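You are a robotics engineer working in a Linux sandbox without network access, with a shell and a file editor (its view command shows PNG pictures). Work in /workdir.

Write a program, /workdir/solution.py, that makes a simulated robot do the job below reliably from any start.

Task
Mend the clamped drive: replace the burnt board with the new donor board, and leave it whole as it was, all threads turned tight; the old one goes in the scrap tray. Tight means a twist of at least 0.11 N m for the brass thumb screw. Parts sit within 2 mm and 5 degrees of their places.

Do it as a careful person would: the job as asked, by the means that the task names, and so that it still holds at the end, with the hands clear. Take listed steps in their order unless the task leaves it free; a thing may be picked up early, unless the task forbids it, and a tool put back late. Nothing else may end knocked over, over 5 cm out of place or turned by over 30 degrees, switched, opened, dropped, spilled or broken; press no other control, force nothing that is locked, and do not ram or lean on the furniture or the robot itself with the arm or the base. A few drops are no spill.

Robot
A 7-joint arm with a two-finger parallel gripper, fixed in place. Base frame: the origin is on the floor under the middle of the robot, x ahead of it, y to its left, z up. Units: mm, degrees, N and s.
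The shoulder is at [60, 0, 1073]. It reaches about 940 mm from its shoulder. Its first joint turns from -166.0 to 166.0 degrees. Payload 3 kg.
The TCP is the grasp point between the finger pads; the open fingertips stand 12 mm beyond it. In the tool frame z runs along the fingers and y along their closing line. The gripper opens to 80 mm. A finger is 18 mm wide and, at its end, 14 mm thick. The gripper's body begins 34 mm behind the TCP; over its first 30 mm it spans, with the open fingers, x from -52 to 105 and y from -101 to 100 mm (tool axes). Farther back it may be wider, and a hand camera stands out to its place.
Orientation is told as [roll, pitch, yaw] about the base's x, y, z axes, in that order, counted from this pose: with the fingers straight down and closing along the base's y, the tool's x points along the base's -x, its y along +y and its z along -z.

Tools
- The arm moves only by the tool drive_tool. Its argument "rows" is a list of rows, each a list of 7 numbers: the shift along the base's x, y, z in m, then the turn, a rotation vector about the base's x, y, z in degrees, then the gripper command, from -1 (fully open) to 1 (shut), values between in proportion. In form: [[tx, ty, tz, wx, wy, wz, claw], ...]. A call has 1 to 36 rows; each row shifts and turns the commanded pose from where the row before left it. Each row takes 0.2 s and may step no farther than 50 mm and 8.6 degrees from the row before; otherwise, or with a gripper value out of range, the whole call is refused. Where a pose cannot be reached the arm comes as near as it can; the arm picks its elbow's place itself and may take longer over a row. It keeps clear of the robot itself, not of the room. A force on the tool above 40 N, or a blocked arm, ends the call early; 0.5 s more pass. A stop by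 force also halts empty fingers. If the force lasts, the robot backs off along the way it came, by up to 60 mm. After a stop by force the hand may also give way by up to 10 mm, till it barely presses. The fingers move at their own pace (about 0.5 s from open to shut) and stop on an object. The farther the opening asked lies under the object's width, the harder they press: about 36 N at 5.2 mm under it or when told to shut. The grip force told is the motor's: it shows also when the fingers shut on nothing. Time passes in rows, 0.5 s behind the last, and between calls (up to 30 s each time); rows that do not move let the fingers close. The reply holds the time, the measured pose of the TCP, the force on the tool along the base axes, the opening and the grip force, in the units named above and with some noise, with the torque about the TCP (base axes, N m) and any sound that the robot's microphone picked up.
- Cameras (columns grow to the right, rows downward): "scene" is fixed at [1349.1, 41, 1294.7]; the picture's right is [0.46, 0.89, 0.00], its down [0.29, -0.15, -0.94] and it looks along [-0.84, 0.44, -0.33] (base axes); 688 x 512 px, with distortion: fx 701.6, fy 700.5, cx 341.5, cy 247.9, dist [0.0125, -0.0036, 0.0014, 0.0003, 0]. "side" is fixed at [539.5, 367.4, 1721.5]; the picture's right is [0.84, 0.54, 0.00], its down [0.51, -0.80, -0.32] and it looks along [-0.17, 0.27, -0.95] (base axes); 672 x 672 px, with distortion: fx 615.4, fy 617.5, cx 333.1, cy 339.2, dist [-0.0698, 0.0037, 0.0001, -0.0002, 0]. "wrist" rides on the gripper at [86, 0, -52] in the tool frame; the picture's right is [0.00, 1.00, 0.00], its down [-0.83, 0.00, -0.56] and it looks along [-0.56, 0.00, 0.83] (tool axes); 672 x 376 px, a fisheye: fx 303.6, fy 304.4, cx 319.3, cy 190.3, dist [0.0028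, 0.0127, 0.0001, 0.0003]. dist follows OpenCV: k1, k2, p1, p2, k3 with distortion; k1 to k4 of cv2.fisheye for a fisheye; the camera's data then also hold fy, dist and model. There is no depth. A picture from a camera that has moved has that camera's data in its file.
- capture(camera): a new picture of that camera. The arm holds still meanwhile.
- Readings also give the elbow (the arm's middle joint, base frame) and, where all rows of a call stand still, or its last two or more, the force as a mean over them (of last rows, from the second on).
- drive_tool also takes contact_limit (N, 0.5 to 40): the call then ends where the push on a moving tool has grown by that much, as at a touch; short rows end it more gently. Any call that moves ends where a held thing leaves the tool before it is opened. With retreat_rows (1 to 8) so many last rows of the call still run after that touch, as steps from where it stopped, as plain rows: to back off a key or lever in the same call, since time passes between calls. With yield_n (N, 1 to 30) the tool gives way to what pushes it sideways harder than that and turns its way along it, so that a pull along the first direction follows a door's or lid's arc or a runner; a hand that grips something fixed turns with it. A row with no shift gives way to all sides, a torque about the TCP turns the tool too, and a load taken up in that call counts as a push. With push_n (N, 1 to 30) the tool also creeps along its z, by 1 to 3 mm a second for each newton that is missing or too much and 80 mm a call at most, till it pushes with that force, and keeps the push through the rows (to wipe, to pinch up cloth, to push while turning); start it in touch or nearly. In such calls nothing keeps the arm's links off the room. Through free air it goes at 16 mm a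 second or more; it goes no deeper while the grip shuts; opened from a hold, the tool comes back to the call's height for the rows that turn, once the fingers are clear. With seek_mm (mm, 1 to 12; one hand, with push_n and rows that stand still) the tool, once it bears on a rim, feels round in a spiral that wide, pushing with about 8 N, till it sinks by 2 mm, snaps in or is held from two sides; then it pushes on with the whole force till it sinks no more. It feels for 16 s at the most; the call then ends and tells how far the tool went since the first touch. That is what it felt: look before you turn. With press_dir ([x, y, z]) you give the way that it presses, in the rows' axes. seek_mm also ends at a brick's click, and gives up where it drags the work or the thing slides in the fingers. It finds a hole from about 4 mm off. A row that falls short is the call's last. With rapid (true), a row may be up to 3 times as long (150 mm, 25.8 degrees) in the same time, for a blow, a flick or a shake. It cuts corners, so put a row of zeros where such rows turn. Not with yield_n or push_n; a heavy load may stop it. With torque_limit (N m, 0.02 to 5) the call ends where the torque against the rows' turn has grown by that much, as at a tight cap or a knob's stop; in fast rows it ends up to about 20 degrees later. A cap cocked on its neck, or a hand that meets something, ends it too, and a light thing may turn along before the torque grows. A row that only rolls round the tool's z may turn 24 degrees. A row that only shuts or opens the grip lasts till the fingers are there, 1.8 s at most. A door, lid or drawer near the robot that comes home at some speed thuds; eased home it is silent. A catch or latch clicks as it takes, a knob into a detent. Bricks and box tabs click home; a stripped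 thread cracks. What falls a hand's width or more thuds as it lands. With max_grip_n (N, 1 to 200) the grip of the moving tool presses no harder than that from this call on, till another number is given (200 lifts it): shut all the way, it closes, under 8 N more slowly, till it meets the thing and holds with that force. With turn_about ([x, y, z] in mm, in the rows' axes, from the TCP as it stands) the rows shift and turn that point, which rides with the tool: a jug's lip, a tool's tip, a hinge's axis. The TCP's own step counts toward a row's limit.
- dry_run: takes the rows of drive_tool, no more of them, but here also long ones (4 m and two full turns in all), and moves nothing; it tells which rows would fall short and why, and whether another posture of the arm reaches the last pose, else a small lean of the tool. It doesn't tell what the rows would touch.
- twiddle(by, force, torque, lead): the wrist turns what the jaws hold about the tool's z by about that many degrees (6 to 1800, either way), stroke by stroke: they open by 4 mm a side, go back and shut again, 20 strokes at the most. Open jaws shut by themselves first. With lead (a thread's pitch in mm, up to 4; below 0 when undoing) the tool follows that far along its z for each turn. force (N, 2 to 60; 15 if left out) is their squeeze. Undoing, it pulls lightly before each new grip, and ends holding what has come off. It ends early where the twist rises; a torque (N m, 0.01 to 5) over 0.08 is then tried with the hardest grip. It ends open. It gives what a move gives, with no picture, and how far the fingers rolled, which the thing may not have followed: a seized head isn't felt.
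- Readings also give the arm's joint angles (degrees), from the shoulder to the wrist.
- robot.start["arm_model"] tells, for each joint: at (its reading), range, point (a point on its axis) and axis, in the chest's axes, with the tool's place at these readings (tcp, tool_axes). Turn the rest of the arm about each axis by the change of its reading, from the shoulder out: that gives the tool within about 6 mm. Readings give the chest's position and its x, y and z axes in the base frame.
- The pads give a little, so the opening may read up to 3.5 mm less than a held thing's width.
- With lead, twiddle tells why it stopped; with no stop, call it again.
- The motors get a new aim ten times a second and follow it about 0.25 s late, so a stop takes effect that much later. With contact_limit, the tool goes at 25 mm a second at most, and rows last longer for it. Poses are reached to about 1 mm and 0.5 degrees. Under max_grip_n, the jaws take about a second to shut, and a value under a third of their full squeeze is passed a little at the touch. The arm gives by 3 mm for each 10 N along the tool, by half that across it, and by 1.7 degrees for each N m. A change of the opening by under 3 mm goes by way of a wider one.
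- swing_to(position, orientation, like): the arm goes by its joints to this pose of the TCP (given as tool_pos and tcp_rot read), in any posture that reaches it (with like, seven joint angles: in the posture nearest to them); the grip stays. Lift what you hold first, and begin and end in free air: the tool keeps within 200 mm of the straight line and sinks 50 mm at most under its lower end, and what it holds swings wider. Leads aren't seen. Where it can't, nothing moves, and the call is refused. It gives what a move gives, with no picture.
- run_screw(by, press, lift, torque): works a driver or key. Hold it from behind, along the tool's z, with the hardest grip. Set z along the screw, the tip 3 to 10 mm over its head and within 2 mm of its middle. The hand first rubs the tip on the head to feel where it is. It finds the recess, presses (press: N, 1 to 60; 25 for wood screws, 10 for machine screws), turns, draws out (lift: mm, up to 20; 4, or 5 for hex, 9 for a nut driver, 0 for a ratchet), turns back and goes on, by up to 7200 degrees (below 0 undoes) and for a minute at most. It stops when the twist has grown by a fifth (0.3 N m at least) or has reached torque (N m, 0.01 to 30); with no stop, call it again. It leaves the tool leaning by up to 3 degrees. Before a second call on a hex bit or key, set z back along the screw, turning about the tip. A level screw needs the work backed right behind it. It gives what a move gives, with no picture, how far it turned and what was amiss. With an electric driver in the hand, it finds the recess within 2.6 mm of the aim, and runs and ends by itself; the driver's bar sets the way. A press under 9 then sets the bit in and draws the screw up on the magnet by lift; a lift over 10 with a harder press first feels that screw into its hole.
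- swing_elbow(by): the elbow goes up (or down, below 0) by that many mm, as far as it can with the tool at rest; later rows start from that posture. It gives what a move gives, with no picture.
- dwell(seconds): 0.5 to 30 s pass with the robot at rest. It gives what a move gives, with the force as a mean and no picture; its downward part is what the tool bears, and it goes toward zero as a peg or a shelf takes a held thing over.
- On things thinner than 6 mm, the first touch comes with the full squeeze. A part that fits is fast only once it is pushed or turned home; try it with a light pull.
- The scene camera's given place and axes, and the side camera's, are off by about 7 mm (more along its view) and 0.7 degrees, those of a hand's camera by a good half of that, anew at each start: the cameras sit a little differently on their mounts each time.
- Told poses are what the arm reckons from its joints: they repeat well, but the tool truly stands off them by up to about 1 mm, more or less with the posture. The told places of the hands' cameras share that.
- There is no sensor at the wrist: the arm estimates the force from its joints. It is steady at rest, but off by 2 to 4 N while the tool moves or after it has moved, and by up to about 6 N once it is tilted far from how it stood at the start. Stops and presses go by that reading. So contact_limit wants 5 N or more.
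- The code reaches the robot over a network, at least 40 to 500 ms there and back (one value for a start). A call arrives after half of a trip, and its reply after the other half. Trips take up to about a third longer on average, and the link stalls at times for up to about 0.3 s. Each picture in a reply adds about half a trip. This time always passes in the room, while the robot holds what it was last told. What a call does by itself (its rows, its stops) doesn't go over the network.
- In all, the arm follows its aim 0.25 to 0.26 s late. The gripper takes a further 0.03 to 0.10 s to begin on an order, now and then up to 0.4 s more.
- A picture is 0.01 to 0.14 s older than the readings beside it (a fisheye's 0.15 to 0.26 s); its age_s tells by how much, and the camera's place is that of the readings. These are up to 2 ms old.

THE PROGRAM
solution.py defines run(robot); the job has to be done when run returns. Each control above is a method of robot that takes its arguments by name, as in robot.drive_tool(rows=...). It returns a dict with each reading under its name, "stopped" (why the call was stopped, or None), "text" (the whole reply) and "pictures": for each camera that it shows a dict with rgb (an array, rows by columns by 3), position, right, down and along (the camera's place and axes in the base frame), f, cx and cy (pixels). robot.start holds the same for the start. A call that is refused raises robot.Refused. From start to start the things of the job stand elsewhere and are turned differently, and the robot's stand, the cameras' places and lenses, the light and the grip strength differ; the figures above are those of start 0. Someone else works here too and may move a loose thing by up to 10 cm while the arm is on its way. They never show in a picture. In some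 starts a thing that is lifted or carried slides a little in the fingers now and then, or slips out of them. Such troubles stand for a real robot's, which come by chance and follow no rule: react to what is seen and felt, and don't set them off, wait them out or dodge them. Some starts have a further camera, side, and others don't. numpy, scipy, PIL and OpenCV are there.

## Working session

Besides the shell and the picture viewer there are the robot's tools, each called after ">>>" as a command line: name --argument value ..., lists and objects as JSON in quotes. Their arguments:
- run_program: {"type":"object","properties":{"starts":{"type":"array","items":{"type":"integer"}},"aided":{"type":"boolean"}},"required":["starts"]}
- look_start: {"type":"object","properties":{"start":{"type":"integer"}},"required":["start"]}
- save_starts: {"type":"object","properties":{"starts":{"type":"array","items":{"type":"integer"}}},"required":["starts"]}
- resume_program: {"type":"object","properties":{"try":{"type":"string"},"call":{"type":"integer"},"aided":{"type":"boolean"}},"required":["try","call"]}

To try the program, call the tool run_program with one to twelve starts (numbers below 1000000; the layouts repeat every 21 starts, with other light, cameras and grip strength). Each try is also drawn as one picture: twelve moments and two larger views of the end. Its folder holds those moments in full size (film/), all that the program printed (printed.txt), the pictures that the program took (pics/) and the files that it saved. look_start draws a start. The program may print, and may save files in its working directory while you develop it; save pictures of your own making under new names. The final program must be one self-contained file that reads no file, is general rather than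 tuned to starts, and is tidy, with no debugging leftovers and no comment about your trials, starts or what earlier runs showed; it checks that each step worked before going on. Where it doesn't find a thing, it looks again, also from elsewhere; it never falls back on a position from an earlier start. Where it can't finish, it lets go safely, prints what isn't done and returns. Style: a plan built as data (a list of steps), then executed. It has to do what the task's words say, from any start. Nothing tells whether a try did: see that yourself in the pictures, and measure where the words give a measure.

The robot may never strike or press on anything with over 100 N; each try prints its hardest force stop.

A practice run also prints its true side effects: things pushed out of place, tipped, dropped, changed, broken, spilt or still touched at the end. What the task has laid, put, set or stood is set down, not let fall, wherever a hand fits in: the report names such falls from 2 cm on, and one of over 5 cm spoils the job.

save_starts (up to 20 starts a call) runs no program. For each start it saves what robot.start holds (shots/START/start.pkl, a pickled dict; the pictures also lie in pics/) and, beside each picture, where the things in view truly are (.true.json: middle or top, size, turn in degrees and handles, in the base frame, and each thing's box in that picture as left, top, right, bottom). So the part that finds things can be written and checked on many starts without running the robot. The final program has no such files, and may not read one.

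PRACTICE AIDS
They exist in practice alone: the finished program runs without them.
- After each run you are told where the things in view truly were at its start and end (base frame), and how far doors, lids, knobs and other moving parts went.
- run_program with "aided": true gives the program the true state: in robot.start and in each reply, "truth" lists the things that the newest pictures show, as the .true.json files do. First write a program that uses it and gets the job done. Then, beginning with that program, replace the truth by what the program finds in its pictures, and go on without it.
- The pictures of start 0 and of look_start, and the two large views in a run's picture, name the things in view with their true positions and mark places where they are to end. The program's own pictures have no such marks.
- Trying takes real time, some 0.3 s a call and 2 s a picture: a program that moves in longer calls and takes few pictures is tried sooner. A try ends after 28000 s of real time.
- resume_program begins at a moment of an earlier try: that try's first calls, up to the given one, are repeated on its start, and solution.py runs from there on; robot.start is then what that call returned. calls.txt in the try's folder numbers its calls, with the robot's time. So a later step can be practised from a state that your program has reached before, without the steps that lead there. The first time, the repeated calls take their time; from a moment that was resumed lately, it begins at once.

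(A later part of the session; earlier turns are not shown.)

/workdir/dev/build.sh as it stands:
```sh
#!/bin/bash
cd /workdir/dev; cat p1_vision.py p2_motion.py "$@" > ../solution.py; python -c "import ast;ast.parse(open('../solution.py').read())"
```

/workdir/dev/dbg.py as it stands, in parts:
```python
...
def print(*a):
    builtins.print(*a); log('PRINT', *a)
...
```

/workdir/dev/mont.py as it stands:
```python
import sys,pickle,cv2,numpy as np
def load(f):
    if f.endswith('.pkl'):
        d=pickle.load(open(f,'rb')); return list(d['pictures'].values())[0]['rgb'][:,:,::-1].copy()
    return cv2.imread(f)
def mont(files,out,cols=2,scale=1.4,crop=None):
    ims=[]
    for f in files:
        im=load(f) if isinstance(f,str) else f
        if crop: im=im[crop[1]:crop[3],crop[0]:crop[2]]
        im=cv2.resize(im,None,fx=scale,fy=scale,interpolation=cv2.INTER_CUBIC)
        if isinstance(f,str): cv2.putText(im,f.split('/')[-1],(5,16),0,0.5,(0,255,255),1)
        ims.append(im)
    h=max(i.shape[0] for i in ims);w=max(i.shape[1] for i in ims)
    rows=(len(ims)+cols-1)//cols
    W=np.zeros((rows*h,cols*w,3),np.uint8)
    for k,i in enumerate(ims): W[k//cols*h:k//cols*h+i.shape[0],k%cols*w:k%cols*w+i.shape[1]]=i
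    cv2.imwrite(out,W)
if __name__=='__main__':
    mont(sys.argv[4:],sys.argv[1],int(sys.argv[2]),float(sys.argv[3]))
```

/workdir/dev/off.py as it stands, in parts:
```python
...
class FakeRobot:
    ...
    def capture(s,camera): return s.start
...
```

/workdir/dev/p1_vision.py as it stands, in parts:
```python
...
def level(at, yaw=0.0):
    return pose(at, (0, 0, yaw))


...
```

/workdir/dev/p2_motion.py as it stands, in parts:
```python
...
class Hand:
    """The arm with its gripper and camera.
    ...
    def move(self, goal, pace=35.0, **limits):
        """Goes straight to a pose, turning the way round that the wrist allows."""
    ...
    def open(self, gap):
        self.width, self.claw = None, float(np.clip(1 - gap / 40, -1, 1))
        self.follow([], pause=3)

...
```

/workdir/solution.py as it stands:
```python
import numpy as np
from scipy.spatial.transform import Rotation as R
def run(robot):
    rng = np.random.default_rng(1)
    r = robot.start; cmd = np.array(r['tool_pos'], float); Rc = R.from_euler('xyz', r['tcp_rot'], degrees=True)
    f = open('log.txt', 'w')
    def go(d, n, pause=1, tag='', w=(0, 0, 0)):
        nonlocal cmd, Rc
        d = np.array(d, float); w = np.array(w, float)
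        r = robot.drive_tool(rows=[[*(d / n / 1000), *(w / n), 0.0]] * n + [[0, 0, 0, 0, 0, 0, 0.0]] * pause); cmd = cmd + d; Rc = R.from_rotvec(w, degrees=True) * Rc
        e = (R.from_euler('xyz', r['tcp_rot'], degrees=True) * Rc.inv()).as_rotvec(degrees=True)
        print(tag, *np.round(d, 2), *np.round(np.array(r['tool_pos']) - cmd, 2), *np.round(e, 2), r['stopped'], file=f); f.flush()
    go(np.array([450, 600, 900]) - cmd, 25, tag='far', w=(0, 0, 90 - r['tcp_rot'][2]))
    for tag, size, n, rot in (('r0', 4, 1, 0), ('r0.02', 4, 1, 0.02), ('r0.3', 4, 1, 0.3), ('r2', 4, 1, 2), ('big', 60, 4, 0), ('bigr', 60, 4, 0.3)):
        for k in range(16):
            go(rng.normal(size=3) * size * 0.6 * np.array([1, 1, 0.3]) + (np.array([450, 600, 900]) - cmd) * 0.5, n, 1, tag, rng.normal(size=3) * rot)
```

```bash
cd /workdir/runs; python - <<'E' 2>/dev/null
import numpy as np,glob
np.set_printoptions(precision=2,suppress=True,linewidth=160)
for f in sorted(glob.glob('019_*/log.txt')):
    L=[l.split() for l in open(f)]; T=np.array([l[0] for l in L]); A=np.array([l[1:10] for l in L],float)
    for t in dict.fromkeys(T):
        a=A[T==t]; e=a[:,3:]
        ac=[np.corrcoef(e[1:,k],e[:-1,k])[0,1] for k in range(6)] if len(a)>3 else 0
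        print(t,'mean',a[:,3:].mean(0),'sd',a[:,3:].std(0),'ac',np.round(ac,1),'dir',[round(np.corrcoef(np.sign(a[:,k]),a[:,3+k])[0,1],1) for k in range(3)])
E
```

```text
far mean [ 0.6  0.  -1.1 -0.1  0.   0. ] sd [0. 0. 0. 0. 0. 0.] ac 0 dir [np.float64(nan), np.float64(nan), np.float64(nan)]
r0 mean [ 0.46 -0.29 -0.57  0.    0.   -0.1 ] sd [0.26 0.25 0.35 0.   0.   0.  ] ac [-0.4 -0.3  0.1  nan  nan  1. ] dir [np.float64(-0.5), np.float64(0.2), np.float64(0.3)]
r0.02 mean [ 0.45 -0.39 -0.36 -0.04 -0.   -0.1 ] sd [0.31 0.29 0.36 0.02 0.04 0.02] ac [-0.5  0.4 -0.5  0.4  0.8  0. ] dir [np.float64(-0.4), np.float64(-0.4), np.float64(0.2)]
r0.3 mean [ 0.33 -0.23 -0.24 -0.04  0.02 -0.02] sd [0.29 0.24 0.27 0.16 0.14 0.14] ac [ 0.1  0.  -0.3  0.3 -0.3 -0.2] dir [np.float64(-0.4), np.float64(-0.5), np.float64(0.3)]
r2 mean [ 0.13 -0.49 -0.24 -0.01 -0.03  0.02] sd [0.23 0.27 0.34 0.09 0.14 0.13] ac [-0.3 -0.   0.3 -0.2 -0.3  0.1] dir [np.float64(-0.0), np.float64(0.1), np.float64(-0.3)]
big mean [-1.79 -0.89  0.03  0.02 -0.12 -0.04] sd [4.62 0.57 0.32 0.03 0.04 0.05] ac [ 0.8  0.7 -0.1 -0.2 -0.2 -0.3] dir [np.float64(0.2), np.float64(0.0), np.float64(-0.0)]
bigr mean [-11.24  -2.14   0.8   -0.04  -0.05  -0.09] sd [0.41 0.37 0.24 0.14 0.18 0.14] ac [-0.4  0.4 -0.1  0.2 -0.3  0.2] dir [np.float64(0.1), np.float64(0.2), np.float64(-0.0)]
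```

```bash
cd /workdir/dev; ls ../runs/015_start14/snap* | head -20 | tr '\n' ' '; python -c "
from mont import mont
R='/workdir/runs/'
import glob
a=sorted(glob.glob(R+'015_start14/snap_*'))
mont([R+'015_start10/snap_049.pkl',R+'015_start10/snap_061.pkl',R+'015_start15/snap_020.pkl',a[9],a[10],a[11]],'/workdir/pics/m.png',2,1.4)"
```

```text
../runs/015_start14/snap_002.pkl ../runs/015_start14/snap_004.pkl ../runs/015_start14/snap_006.pkl ../runs/015_start14/snap_008.pkl ../runs/015_start14/snap_010.pkl ../runs/015_start14/snap_012.pkl ../runs/015_start14/snap_020.pkl ../runs/015_start14/snap_034.pkl ../runs/015_start14/snap_037.pkl ../runs/015_start14/snap_039.pkl ../runs/015_start14/snap_041.pkl ../runs/015_start14/snap_043.pkl ../runs/015_start14/snap_045.pkl ../runs/015_start14/snap_047.pkl ../runs/015_start14/snap_049.pkl ../runs/015_start14/snap_051.pkl ../runs/015_start14/snap_053.pkl ../runs/015_start14/snap_055.pkl ../runs/015_start14/snap_057.pkl ../runs/015_start14/snap_061.pkl 
```

View /workdir/pics/m.png

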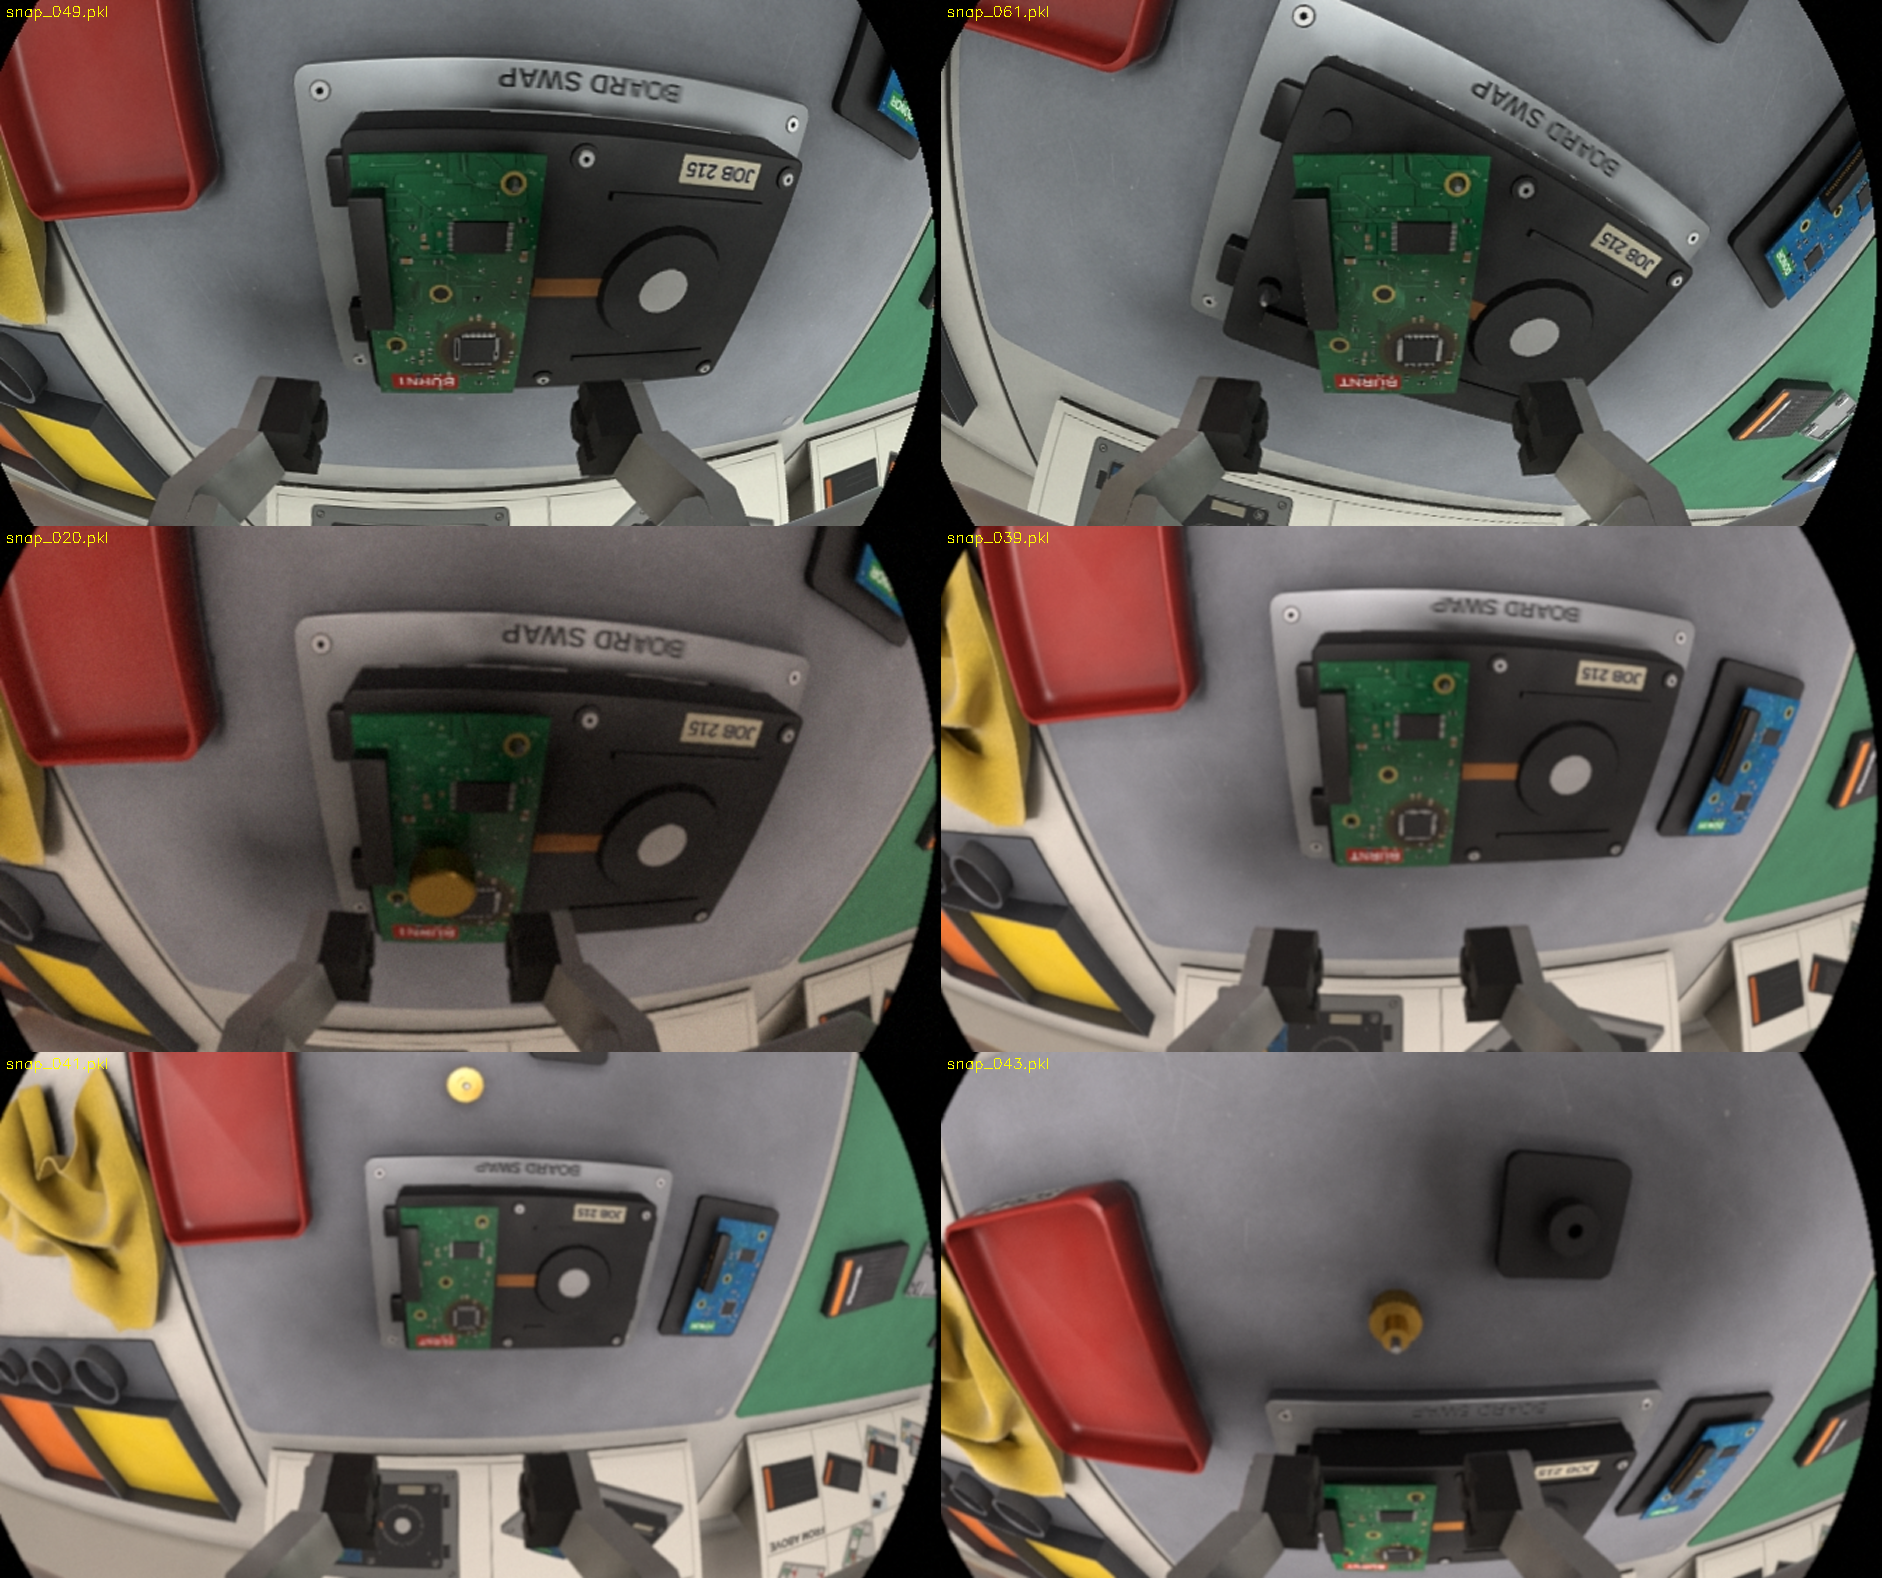

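```bash
cd /workdir/dev; cat > x_base.py <<'E'


class Exp:
    def __init__(s, robot, seat=None):
        s.r = robot; s.f = open('log.txt', 'w'); s.n = 0
        if 'wrist' not in robot.start.get('pictures', {}):
            robot.start['pictures'] = robot.capture(camera='wrist')['pictures']
        s.h = Hand(robot); s.h.claw = 1 - s.h.gap / 40
    def log(s, *a): print(*a, file=s.f); s.f.flush()
    def st(s, tag=''):
        l = s.h.reading; s.log(tag, l['tool_pos'], l['tcp_rot'], l['finger_gap'], l['force'], l['stopped'])
    def shot(s, cam='wrist'):
        import pickle
        r = s.r.capture(camera=cam); s.n += 1
        pickle.dump({**s.h.reading, **r}, open('snap_%03d.pkl' % s.n, 'wb'))
        t = [t for t in r.get('truth', []) if t['name'] == 'brass thumb screw' and 'centre' in t]
        s.log('shot', s.n, cam, t and {k: v for k, v in t[0].items() if k not in ('name', 'box')})
        return t[0] if t else None
np.set_printoptions(precision=2, suppress=True, linewidth=200)
E
cat > x1.py <<'E'
def run(robot):
    e = Exp(robot); h = e.h
    h.move(level((337, 578, 830), 90)); e.shot()
    h.open(0)
    h.move(level((337, 600, 830), 90)); h.move(level((337, 600, 752 + 16 + 12.2), 90)); e.shot(); e.shot('scene')
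    for y in (585, 578, 571, 564, 557, 550):
        h.move(level((337, y, 752 + 16 + 12.2), 90), pace=3); e.st(); e.shot()
    h.move(level((337, 570, 830), 90)); e.shot()
    h.open(30)
    h.move(level((600, 400, 1000), 60)); e.shot('scene')
    h.move(level((600, 400, 1000), 150)); e.shot('scene')
E
./build.sh x_base.py x1.py
```

```text
(no output)
```

>>> resume_program --try "015_start14" --call 31 --aided true

```text
start 14: the program ran to its end; ended at 199 s after 27 calls; force stops 0; side effects: none; picture: runs/020_start14/film.png
truly, at the start (base frame, mm): donor board middle [146.0, 691.0, 770.0], turned -2.0 degrees; brass thumb screw middle [347.0, 683.0, 795.0], turned 0.0 degrees; burnt board middle [345.0, 685.0, 790.0], turned 0.0 degrees; scrap tray top [477.0, 590.0, 756.0], turned 0.0 degrees; screw rest middle [280.0, 540.0, 759.0], turned 0.0 degrees; scrap tray middle [477.0, 590.0, 763.0], turned 0.0 degrees; board rest middle [146.0, 691.0, 759.0], turned -2.0 degrees
truly, at the end (base frame, mm): donor board middle [146.0, 691.0, 770.0], turned -2.0 degrees; brass thumb screw middle [336.0, 552.0, 759.0], turned -19.0 degrees; burnt board middle [345.0, 685.0, 790.0], turned 0.0 degrees; scrap tray top [477.0, 590.0, 756.0], turned 0.0 degrees; yellow cloth middle [633.0, 614.0, 768.0], its own corners [[715.0, 595.0, 757.0], [656.0, 559.0, 751.0], [568.0, 531.0, 757.0], [637.0, 745.0, 751.0]], 35% lying open; scrap tray middle [477.0, 590.0, 763.0], turned 0.0 degrees; orange cloth middle [876.0, 621.0, 767.0], its own corners [[801.0, 645.0, 758.0], [857.0, 680.0, 751.0], [945.0, 708.0, 753.0], [894.0, 500.0, 752.0]], 34% lying open; screw rest middle [280.0, 540.0, 759.0], turned 0.0 degrees
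```

```bash
cd /workdir/dev; R=$(ls -d ../runs/020_*); cat $R/log.txt | cut -c1-220; python -c "
from mont import *
R='$R/'
a=load(R+'snap_011.pkl'); b=load(R+'snap_012.pkl')
mont([cv2.resize(a[60:360,150:550],None,fx=2,fy=2,interpolation=cv2.INTER_CUBIC),cv2.resize(b[60:360,150:550],None,fx=2,fy=2,interpolation=cv2.INTER_CUBIC),load(R+'snap_002.pkl'),load(R+'snap_010.pkl')],'/workdir/pics/m.png',2,1)"
```

```text
shot 1 wrist {'centre': [337.0, 578.0, 764.0], 'size': [18.0, 18.0, 24.0], 'yaw': 35.0, 'tilt': 180, 'foot_top_z': [752.0, 776.0]}
shot 2 wrist {'centre': [337.0, 578.0, 764.0], 'size': [18.0, 18.0, 24.0], 'yaw': 35.0, 'tilt': 180, 'foot_top_z': [752.0, 776.0]}
shot 3 scene {'centre': [337.0, 578.0, 764.0], 'size': [18.0, 18.0, 24.0], 'yaw': 35.0, 'tilt': 180, 'foot_top_z': [752.0, 776.0]}
 [337.5, 584.9, 780.6] [0.2, -0.2, 90.2] 0.0 [-0.2, -0.5, 1.8] None
shot 4 wrist {'centre': [336.0, 572.0, 766.0], 'size': [18.0, 18.0, 24.0], 'yaw': 33.0, 'tilt': 158, 'foot_top_z': [750.0, 782.0]}
 [337.0, 578.6, 782.7] [-0.3, 0.0, 89.7] 0.0 [1.2, 2.0, 5.8] None
shot 5 wrist {'centre': [337.0, 567.0, 766.0], 'size': [18.0, 18.0, 24.0], 'yaw': 28.0, 'tilt': 141, 'foot_top_z': [749.0, 784.0]}
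 [336.6, 572.7, 783.9] [-0.3, 0.0, 90.3] 0.0 [0.2, 3.2, 10.9] None
shot 6 wrist {'centre': [336.0, 563.0, 766.0], 'size': [18.0, 18.0, 24.0], 'yaw': 21.0, 'tilt': 125, 'foot_top_z': [749.0, 783.0]}
 [338.2, 561.3, 782.1] [-0.1, 0.3, 89.7] 0.0 [0.5, -8.2, 16.9] None
shot 7 wrist {'centre': [337.0, 556.0, 761.0], 'size': [18.0, 18.0, 24.0], 'yaw': 0.0, 'tilt': 91, 'foot_top_z': [749.0, 774.0]}
 [336.7, 560.6, 781.7] [0.1, -0.5, 90.1] 0.0 [0.5, 1.8, 17.7] None
shot 8 wrist {'centre': [336.0, 556.0, 761.0], 'size': [18.0, 18.0, 24.0], 'yaw': -1.0, 'tilt': 89, 'foot_top_z': [748.0, 773.0]}
 [337.0, 551.9, 784.1] [0.0, -0.7, 89.9] 0.0 [-2.0, 2.5, 23.3] None
shot 9 wrist {'centre': [336.0, 552.0, 759.0], 'size': [18.0, 18.0, 24.0], 'yaw': -19.0, 'tilt': 64, 'foot_top_z': [743.0, 776.0]}
shot 10 wrist {'centre': [336.0, 552.0, 759.0], 'size': [18.0, 18.0, 24.0], 'yaw': -19.0, 'tilt': 64, 'foot_top_z': [743.0, 776.0]}
shot 11 scene {'centre': [336.0, 552.0, 759.0], 'size': [18.0, 18.0, 24.0], 'yaw': -19.0, 'tilt': 64, 'foot_top_z': [743.0, 776.0]}
shot 12 scene {'centre': [336.0, 552.0, 759.0], 'size': [18.0, 18.0, 24.0], 'yaw': -19.0, 'tilt': 64, 'foot_top_z': [743.0, 776.0]}
```

View /workdir/pics/m.png

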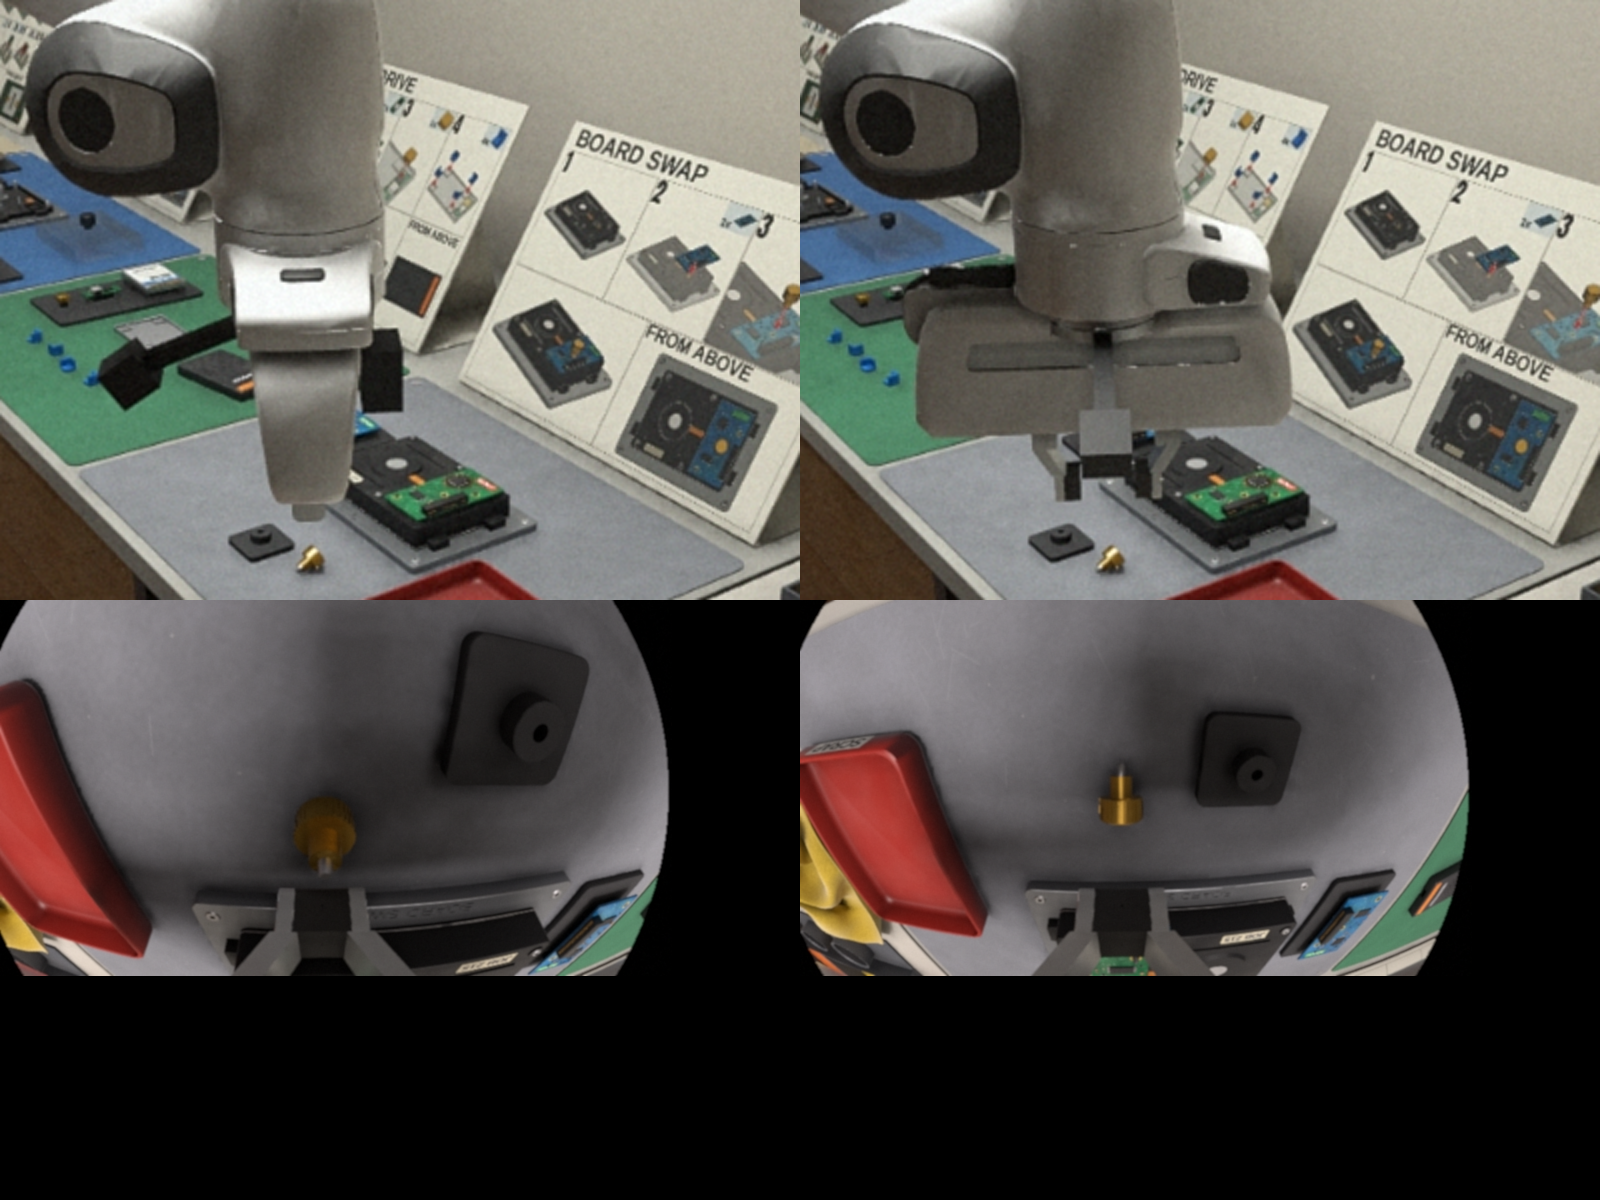

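```bash
cd /workdir/dev; ls; cat build.sh; wc -l p1_vision.py p2_motion.py; cat p1_vision.py
```

```text
a1.py
build.sh
calib.pkl
cam.py
dbg.py
e1.py
e10.py
e11.py
e2.py
e3.py
e4.py
e5.py
e6.py
e7.py
e8.py
e9.py
lib.py
mont.py
off.py
old_p1.py
p1_vision.py
p2_motion.py
quiet.py
t1.py
t10.py
t11.py
t12.py
t13.py
t14.py
t15.py
t16.py
t17.py
t18.py
t2.py
t3.py
t4.py
t5.py
t6.py
t7.py
t8.py
t9.py
x1.py
x_base.py
#!/bin/bash
cd /workdir/dev; cat p1_vision.py p2_motion.py "$@" > ../solution.py; python -c "import ast;ast.parse(open('../solution.py').read())"
  413 p1_vision.py
  514 p2_motion.py
  927 total
"""Mends the clamped drive: swaps its burnt board for the donor board and tightens the thumb screw.

Things are found in the hand camera's pictures by their colour, then placed exactly by fitting their
outlines. Lengths are in mm and angles in degrees. A pose is a 4 x 4 matrix in the base frame.
"""
from collections import namedtuple

import cv2
import numpy as np
from numpy.linalg import inv, norm
from scipy.ndimage import gaussian_filter1d, map_coordinates
from scipy.spatial.transform import Rotation

# ---------------------------------------------------------------- the parts, as they are built

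# A board's frame lies in the middle of its upper face, with the connector along its +x edge.
BOARD_HALF = np.array([25.0, 46.0])
BOARD_THICK = 1.6
BOARD_BOX = np.array([[-26.0, -47.0, -2.0], [26.0, 47.0, 0.5]])
CONNECTOR = np.array([[16.5, -36.0, 0.0], [25.0, 8.0, 7.0]])
BOARD_PARTS = [((-10, 22), (6, 6)), ((-9, -22), (6, 4)), ((22, -14), (3, 20))]    # middle, half size
BOARD_PRINT = [((-10, 22), (12, 12)), ((9, 40), (13, 5)), ((20, -14), (6, 23))]
PIN_HOLES = [(-17.0, -38.0), (17.0, 20.0)]
SCREW_HOLE = (2.0, -2.0)
RING_RADIUS = 2.72

# The drive's frame is that of a board seated on it. Its marks are bright discs: x, y, z, radius.
DRIVE_TOP, PIN_TOP = -5.6, 4.0
DRIVE_MARKS = [(-72.3, -0.4, -1.7, 9.0), (-37.0, -44.0, -3.9, 2.4), (-37.0, 44.0, -3.9, 2.4),
               (-111.0, -44.0, -4.1, 2.4), (-111.0, 44.0, -4.1, 2.4)]

# The screw's frame lies in the middle of its head's top, with z pointing away from the tip.
FACE_RADIUS, HEAD_RADIUS, HEAD_LENGTH = 8.33, 8.87, 9.9
NECK_RADIUS, SHOULDER, SCREW_LENGTH = 4.25, 19.2, 24.0
SCREW_BOX = np.array([[-10.0, -10.0, -SCREW_LENGTH], [10.0, 10.0, 0.0]])
PITCH, THREAD_DEPTH = 0.7, 2.8

# The screw rest's frame lies in the middle of its plate's top, the tray's in the middle of its rim.
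REST_HALF, REST_BOSS, REST_BORE = np.array([21.7, 21.7]), 8.0, 2.5
TRAY_HALF, TRAY_DEPTH = np.array([49.7, 69.7]), 17.0

# How high these frames stand above the mat.
SEAT_HEIGHT, DONOR_HEIGHT, REST_HEIGHT, TRAY_HEIGHT = 35.6, 15.6, 6.0, 21.0
USUAL_BENCH = 750.0    # only to aim the first look; the true height is then seen and felt


# ---------------------------------------------------------------- poses

def pose(at=(0, 0, 0), turn=(0, 0, 0)):
    """The pose at a point, turned by a rotation vector."""
    m = np.eye(4)
    m[:3, :3] = Rotation.from_rotvec(np.array(turn, float), degrees=True).as_matrix()
    m[:3, 3] = at
    return m


def level(at, yaw=0.0):
    return pose(at, (0, 0, yaw))


def up(height):
    return pose((0, 0, height))


def origin(m):
    return m[:3, 3].copy()


def apply(m, points):
    return np.asarray(points, float) @ m[:3, :3].T + m[:3, 3]


def heading(m):
    return np.degrees(np.arctan2(m[1, 0] - m[0, 1], m[0, 0] + m[1, 1]))


def tilt(m):
    return np.degrees(np.arccos(np.clip(m[2, 2], -1, 1)))


def turn_between(a, b):
    return Rotation.from_matrix(b[:3, :3] @ a[:3, :3].T).as_rotvec(degrees=True)


def apart(a, b):
    """The level distance between two poses."""
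    return norm(a[:2, 3] - b[:2, 3])


def wrap(angle):
    return (angle + 180) % 360 - 180


# ---------------------------------------------------------------- pictures

def colour_layers(rgb):
    """Colour contrasts of a picture, after balancing its colour and brightness on its greys."""
    img = rgb.astype(np.float32)
    for limit in (0.35, 0.2):
        few = img[::4, ::4].reshape(-1, 3)
        top = few.max(1)
        grey = few[(top > 45) & (top < 235) & (np.ptp(few, axis=1) < limit * top)]
        if len(grey) > 100:
            img = img * (120 / np.median(grey, axis=0))
    r, g, b = cv2.split(img)
    light = (r + g + b) / 3
    return {"green": g - (r + b) / 2, "blue": b - r, "red": r - g, "brass": r - b,
            "gold": np.maximum(r - b, -10), "light": light, "dark": -light, "rgb": img}


def told_camera(picture):
    axes = np.array([picture["right"], picture["down"], picture["along"]], float).T
    return pose(picture["position"], Rotation.from_matrix(axes).as_rotvec(degrees=True))


class View:
    """A picture with its camera's pose, and the boxes (pose, corners) that hide things in it."""

    def __init__(self, picture, camera=None, blocks=()):
        self.camera = told_camera(picture) if camera is None else camera
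        self.focal = np.array([picture["f"], picture.get("fy", picture["f"])])
        self.middle = np.array([picture["cx"], picture["cy"]])
        self.dist = np.array(picture.get("dist", np.zeros(5)), float)
        self.fisheye = picture.get("model") == "fisheye"
        self.size = np.array(picture["rgb"].shape[1::-1])
        self.layers = colour_layers(picture["rgb"])
        self.blocks = list(blocks)

    def project(self, points, camera=None):
        camera = self.camera if camera is None else camera
        q = (np.asarray(points, float) - camera[:3, 3]) @ camera[:3, :3]
        side = np.hypot(q[..., 0], q[..., 1]) + 1e-9
        angle = np.arctan2(side, q[..., 2])
        if self.fisheye:
            radius = angle * np.polyval([*self.dist[3::-1], 1], angle ** 2)
        else:
            radius = np.tan(np.minimum(angle, 1.0))
            radius = radius * np.polyval([self.dist[4], self.dist[1], self.dist[0], 1], radius ** 2)
        return q[..., :2] * (radius / side)[..., None] * self.focal + self.middle

    def shows(self, points, blocks=()):
        """Which points lie inside the picture and behind none of the boxes."""
        pixels, rays = self.project(points), points - origin(self.camera)
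        seen = np.all((pixels > 3) & (pixels < self.size - 4), axis=-1)
        seen &= rays @ self.camera[:3, 2] > 0.48 * norm(rays, axis=-1)
        for frame, (low, high) in self.blocks + list(blocks):
            eye, way = origin(inv(frame) @ self.camera), rays @ frame[:3, :3] + 1e-9
            a, b = (low - eye) / way, (high - eye) / way
            enter, leave = np.minimum(a, b).max(-1), np.maximum(a, b).min(-1)
            seen &= ~((enter < leave) & (enter < 1) & (leave > 0))
        return seen

    def from_above(self, centre, reach, step):
        """The level plane through centre (rows along y): its colours, what is in view, its points."""
        ticks = np.arange(-reach, reach + step / 2, step)
        x, y = np.meshgrid(ticks, ticks)
        points = np.dstack([x, y, 0 * x]) + centre
        pixels = self.project(points).astype(np.float32)
        rgb = cv2.remap(self.layers["rgb"], pixels[..., 0], pixels[..., 1], cv2.INTER_LINEAR)
        return rgb, self.shows(points), points


# ---------------------------------------------------------------- rough search, by colour and shape

def likeness(rgb, colour):
    """From 0 to 1, how much each pixel looks like one of the job's colours."""
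    r, g, b = cv2.split(rgb)
    top = rgb.max(-1) + 15
    measure, start, full = {
        "green": ((g - np.maximum(r, b)) / top, 0.04, 0.18),
        "blue": (np.minimum(b - r, 3 * (b - g)) / top, 0.12, 0.35),
        "red": ((r - 1.3 * np.maximum(g, b)) / top, 0.10, 0.30),
        "brass": (np.minimum(g - b, 4 * (r - g) + 0.2 * top) / top, 0.15, 0.35),
        "dark": (-top, -115, -90),
    }[colour]
    return np.clip((measure - start) / (full - start), 0, 1)


def search(view, thing, centre, reach, step=2.0):
    """The few places on a level plane where a thing's shape fits its colour best, as (score, pose).

    thing.shape(x, y) is 1 where the colour should be, -1 where it should not, else 0.
    """
    half = int(thing.size / step)
    rgb, seen, points = view.from_above(np.asarray(centre, float), reach + thing.size, step)
    colour = np.where(seen, likeness(rgb, thing.colour), 0.4).astype(np.float32)
    x, y = np.meshgrid(*[np.arange(-half, half + 1) * step] * 2)
    scores = []
    for yaw in np.radians(thing.yaws):
        want = thing.shape(x * np.cos(yaw) + y * np.sin(yaw), y * np.cos(yaw) - x * np.sin(yaw))
        weights = (want > 0) / (want > 0).sum() - 1.6 * (want < 0) / (want < 0).sum()
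        scores.append(cv2.matchTemplate(colour, weights.astype(np.float32), cv2.TM_CCORR))
    best, best_yaw = np.max(scores, 0), np.argmax(scores, 0)
    found = []
    while len(found) < 3 and best.max() > 0.12:
        row, col = np.unravel_index(best.argmax(), best.shape)
        found.append((best[row, col], level(points[row + half, col + half], thing.yaws[best_yaw[row, col]])))
        cv2.circle(best, (int(col), int(row)), half, -1.0, -1)
    return found


def inside(x, y, half, margin=0.0, at=(0, 0)):
    return (abs(x - at[0]) < half[0] + margin) & (abs(y - at[1]) < half[1] + margin)


def plate_shape(half, border):
    """A rectangle with a border round it; the gap between them allows for an error of scale."""
    return lambda x, y: 1.0 * inside(x, y, half) + inside(x, y, half, 3) - inside(x, y, half, 3 + border)


def board_shape(x, y):
    want = plate_shape(BOARD_HALF, 9)(x, y)
    for areas, value in ((BOARD_PRINT, 0), (BOARD_PARTS, -1)):
        for at, half in areas:
            want[inside(x, y, half, 0, at)] = value
    return want


def head_shape(x, y):
    radius = np.hypot(x, y)
    return 1.0 * (radius < HEAD_RADIUS) - (abs(radius - HEAD_RADIUS - 6) < 4)


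# ---------------------------------------------------------------- exact poses, by outlines

# Points along an outline that runs anticlockwise round the high side of a colour layer. A ridge is
# a thin line of that colour. boxes are the parts of the thing itself that may hide the outline.
# A model gives a thing's outlines, in its own frame, as an eye at some point sees them.
Outline = namedtuple("Outline", "points tangents layer ridge boxes", defaults=(False, ()))
Marks = namedtuple("Marks", "points normals offsets weights")
Fit = namedtuple("Fit", "quality pose")
GOOD = 0.6


def arc(centre, radius, layer, count, start=0.0, end=2 * np.pi, **more):
    angle = start + (end - start) * (np.arange(count) + 0.5) / count
    cos, sin, zero = np.cos(angle), np.sin(angle), np.zeros(count)
    return Outline(np.c_[cos, sin, zero] * radius + centre, np.c_[-sin, cos, zero], layer, **more)


def slab(half, thickness, corner, eye, layer, **more):
    """The four sides of a slab's outline; a side that faces the camera ends at its lower edge."""
    sides = []
    for x, y in ((1, 0), (0, 1), (-1, 0), (0, -1)):
        out, along = np.array([x, y, 0.0]), np.array([-y, x, 0.0])
        reach, length = abs(out[:2] @ half), abs(along[:2] @ half) - corner
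        middle = out * reach - [0, 0, thickness if eye @ out > reach else 0]
        points = middle + np.linspace(-length, length, int(length / 1.6))[:, None] * along
        sides.append(Outline(points, np.tile(along, (len(points), 1)), layer, **more))
    return sides


def board_model(colour, screwed=False):
    """A board's four sides and, from near enough, the gold rings round its holes."""
    boxes = [CONNECTOR + [[-1, -1, -2], [1.5, 1, 0.5]]] + [SCREW_BOX + [*SCREW_HOLE, SHOULDER]] * screwed
    holes = PIN_HOLES + [SCREW_HOLE] * (not screwed)
    rings = [arc((*at, 0), RING_RADIUS, "gold", 16, ridge=True, boxes=boxes) for at in holes]
    return lambda eye: slab(BOARD_HALF, 0.7, 3, eye, colour, boxes=boxes) + rings * int(norm(eye) < 220)


def drive_model(eye):
    return [arc(mark[:3], mark[3], "light", 24 if mark[3] > 5 else 12) for mark in DRIVE_MARKS]


def broken_drive_model(eye):
    return board_model("green", screwed=True)(eye) + drive_model(eye)


def tray_model(eye):
    return slab(TRAY_HALF, 2.5, 15, eye, "red")


def rest_model(eye):
    return slab(REST_HALF, REST_HEIGHT, 6, eye, "dark") + [arc((0, 0, REST_BOSS), REST_BORE, "dark", 20)]


def screw_model(eye):
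    """The far and the near rim of the head's top, the head's lower edge, and the shoulder."""
    near = np.arctan2(eye[1], eye[0])
    head = np.array([[-7.5, -7.5, -HEAD_LENGTH], [7.5, 7.5, 0]])
    return [arc((0, 0, 0), FACE_RADIUS, "brass", 24, near + 1.55, near + 2 * np.pi - 1.55),
            arc((0, 0, 0), FACE_RADIUS, "light", 16, near - 1.4, near + 1.4),
            arc((0, 0, -HEAD_LENGTH), HEAD_RADIUS, "brass", 7, near - 1.25, near - 0.6),
            arc((0, 0, -HEAD_LENGTH), HEAD_RADIUS, "brass", 7, near + 0.6, near + 1.25),
            arc((0, 0, -SHOULDER), NECK_RADIUS, "brass", 16, near - 1.4, near + 1.4, boxes=[head])]


def standing_screw_model(eye):
    """The head alone, since the neck mirrors what the screw stands on."""
    return screw_model(eye)[:4]


def find_marks(view, outline, at, reach):
    """Looks across an outline, up to reach pixels to each side, for where the picture has it."""
    points = apply(at, outline.points)
    seen = view.shows(points, [(at, box) for box in outline.boxes])
    pixels = view.project(points[seen])
    along = view.project(points[seen] + 0.1 * outline.tangents[seen] @ at[:3, :3].T) - pixels
    along /= norm(along, axis=1, keepdims=True) + 1e-12
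    normals = np.c_[-along[:, 1], along[:, 0]]
    offsets = np.arange(-reach - 3, reach + 3.1, 0.5)
    spots = (pixels[:, None, None] + normals[:, None, None] * offsets[:, None, None]
             + along[:, None, None] * np.array([-1.0, 0.0, 1.0])[:, None])
    layer = view.layers[outline.layer]
    profile = map_coordinates(layer, [spots[..., 1], spots[..., 0]], order=1, mode="nearest").mean(2)
    if outline.ridge:
        response = -12 * gaussian_filter1d(profile, 2.4, axis=1, order=2)
    else:
        response = -5 * gaussian_filter1d(profile, 1.8, axis=1, order=1)
    favour = np.where(abs(offsets) <= reach, 1 - 0.5 * (offsets / reach) ** 2, 0)
    is_peak = (response >= np.roll(response, 1, 1)) & (response >= np.roll(response, -1, 1))
    peak = np.clip((response * favour * is_peak).argmax(1), 1, len(offsets) - 2)
    before, height, after = (response[np.arange(len(peak)), peak + k] for k in (-1, 0, 1))
    shift = offsets[peak] + 0.25 * np.clip((after - before) / (2 * height - before - after + 1e-6), -1, 1)
    weights = np.clip((height - 2) / 10, 0, 1) * (abs(offsets[peak]) <= reach)
    return Marks(outline.points[seen], normals, (normals * pixels).sum(1) + shift, weights)


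def gather(view, model, at, reach):
    return [find_marks(view, outline, at, reach) for outline in model(origin(inv(at) @ view.camera))]


def joined(parts):
    return Marks(*(np.concatenate(column) for column in zip(*parts)))


def misses(view, marks, at, camera=None):
    """By how many pixels a model at this pose misses its marks."""
    return (view.project(apply(at, marks.points), camera) * marks.normals).sum(1) - marks.offsets


def settle(offsets, weights, values, slack, soft):
    """The values, each within about its slack of zero, that bring most of the offsets to zero."""
    stiffness = np.maximum(slack, 1e-3) ** -2.0
    for _ in range(5):
        off = offsets(values)
        slope = 1e3 * np.array([offsets(values + step) - off for step in 1e-3 * np.eye(len(values))])
        trusted = slope * weights ** 2 / (1 + (off / soft) ** 2)
        values = values - np.linalg.solve(trusted @ slope.T + np.diag(stiffness),
                                          trusted @ off + stiffness * values)
    return values


def fit(view, model, guess, slack, reaches=(10, 6, 3, 2)):
    """Moves a model from a guessed pose onto its outlines in a picture.

    slack is how far the guess may be off, along its own axes and about them; 0 holds it there.
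    The quality, from 0 to 1, is the share found in place of the worse half of the outlines in view.
    """
    def moved(step):
        return guess @ pose(step[:3], step[3:])

    step = np.zeros(6)
    for reach in reaches:
        marks = joined(gather(view, model, moved(step), reach))
        step = settle(lambda s: misses(view, marks, moved(s)), marks.weights, step, slack, max(0.6, reach / 4))
    parts = gather(view, model, moved(step), 3)
    shares = sorted(np.mean((abs(misses(view, part, moved(step))) < 1.3) & (part.weights > 0.15))
                    for part in parts if len(part.points) >= 4)
    enough = len(shares) > len(parts) / 2
    return Fit(np.mean(shares[:(len(shares) + 1) // 2]) if enough else 0.0, moved(step))


def best_fit(view, model, guesses, slack):
    """The best of the fits from several guesses; one that leaves no doubt ends the trying."""
    best = Fit(0.0, None)
    for guess in guesses:
        best = max(best, fit(view, model, guess, slack), key=lambda found: found.quality)
        if best.quality > 0.8:
            break
    return best


def calibrate(sightings, model, mount, height=None):
    """Finds how the camera truly sits on the hand, and the pose of a level thing seen in several views.

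    A sighting is the hand's pose, its view, and the thing's pose as that view alone tells it. height
    fixes the thing's z, where it is known. Also returns the usual miss, in pixels.
    """
    start = level(origin(sightings[-1][2]), heading(sightings[-1][2]))
    start[2, 3] = start[2, 3] if height is None else height
    slack = np.array([3, 3, 5, 0.4, 0.4, 0.4, 30, 30, 30 if height is None else 0, 0, 0, 5])
    marks = [(hand, view, joined(gather(view, model, at, 2))) for hand, view, at in sightings]

    def poses(values):
        return mount @ pose(values[:3], values[3:6]), start @ pose(values[6:9], values[9:])

    def offsets(values):
        camera, at = poses(values)
        return np.concatenate([misses(view, some, at, hand @ camera) for hand, view, some in marks])

    values = np.zeros(12)
    for soft in (30, 2, 0.6):
        values = settle(offsets, np.concatenate([some.weights for *_, some in marks]), values, slack, soft)
    return *poses(values), np.median(abs(offsets(values)))


# A thing: how it looks, the heights over the mat to search at, and how freely its pose is fitted.
Thing = namedtuple("Thing", "name colour shape size yaws heights model slack")
DRIVE = Thing("drive", "green", board_shape, 70, range(0, 360, 10), SEAT_HEIGHT + np.array([0, 25, -25, 55, -55]),
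              broken_drive_model, (8, 8, 8, 0.7, 0.7, 5))
BURNT = Thing("burnt board", "green", board_shape, 70, range(0, 360, 10), (SEAT_HEIGHT, 6.0, 20.0),
              board_model("green"), (5, 5, 5, 5, 5, 5))
DONOR = Thing("donor board", "blue", board_shape, 70, range(0, 360, 10), (DONOR_HEIGHT, SEAT_HEIGHT, 2.0),
              board_model("blue"), (5, 5, 5, 5, 5, 5))
TRAY = Thing("scrap tray", "red", plate_shape(TRAY_HALF, 12), 108, range(-90, 90, 6), (TRAY_HEIGHT,),
             tray_model, (6, 6, 0.5, 0, 0, 5))
REST = Thing("screw rest", "dark", plate_shape(REST_HALF, 8), 46, range(-40, 50, 10), (REST_HEIGHT,),
             rest_model, (5, 5, 0, 0, 0, 5))
SCREW = Thing("thumb screw", "brass", head_shape, 20, (0,), (REST_HEIGHT + REST_BOSS + SHOULDER,),
              standing_screw_model, (4, 4, 0, 0, 0, 0))
```

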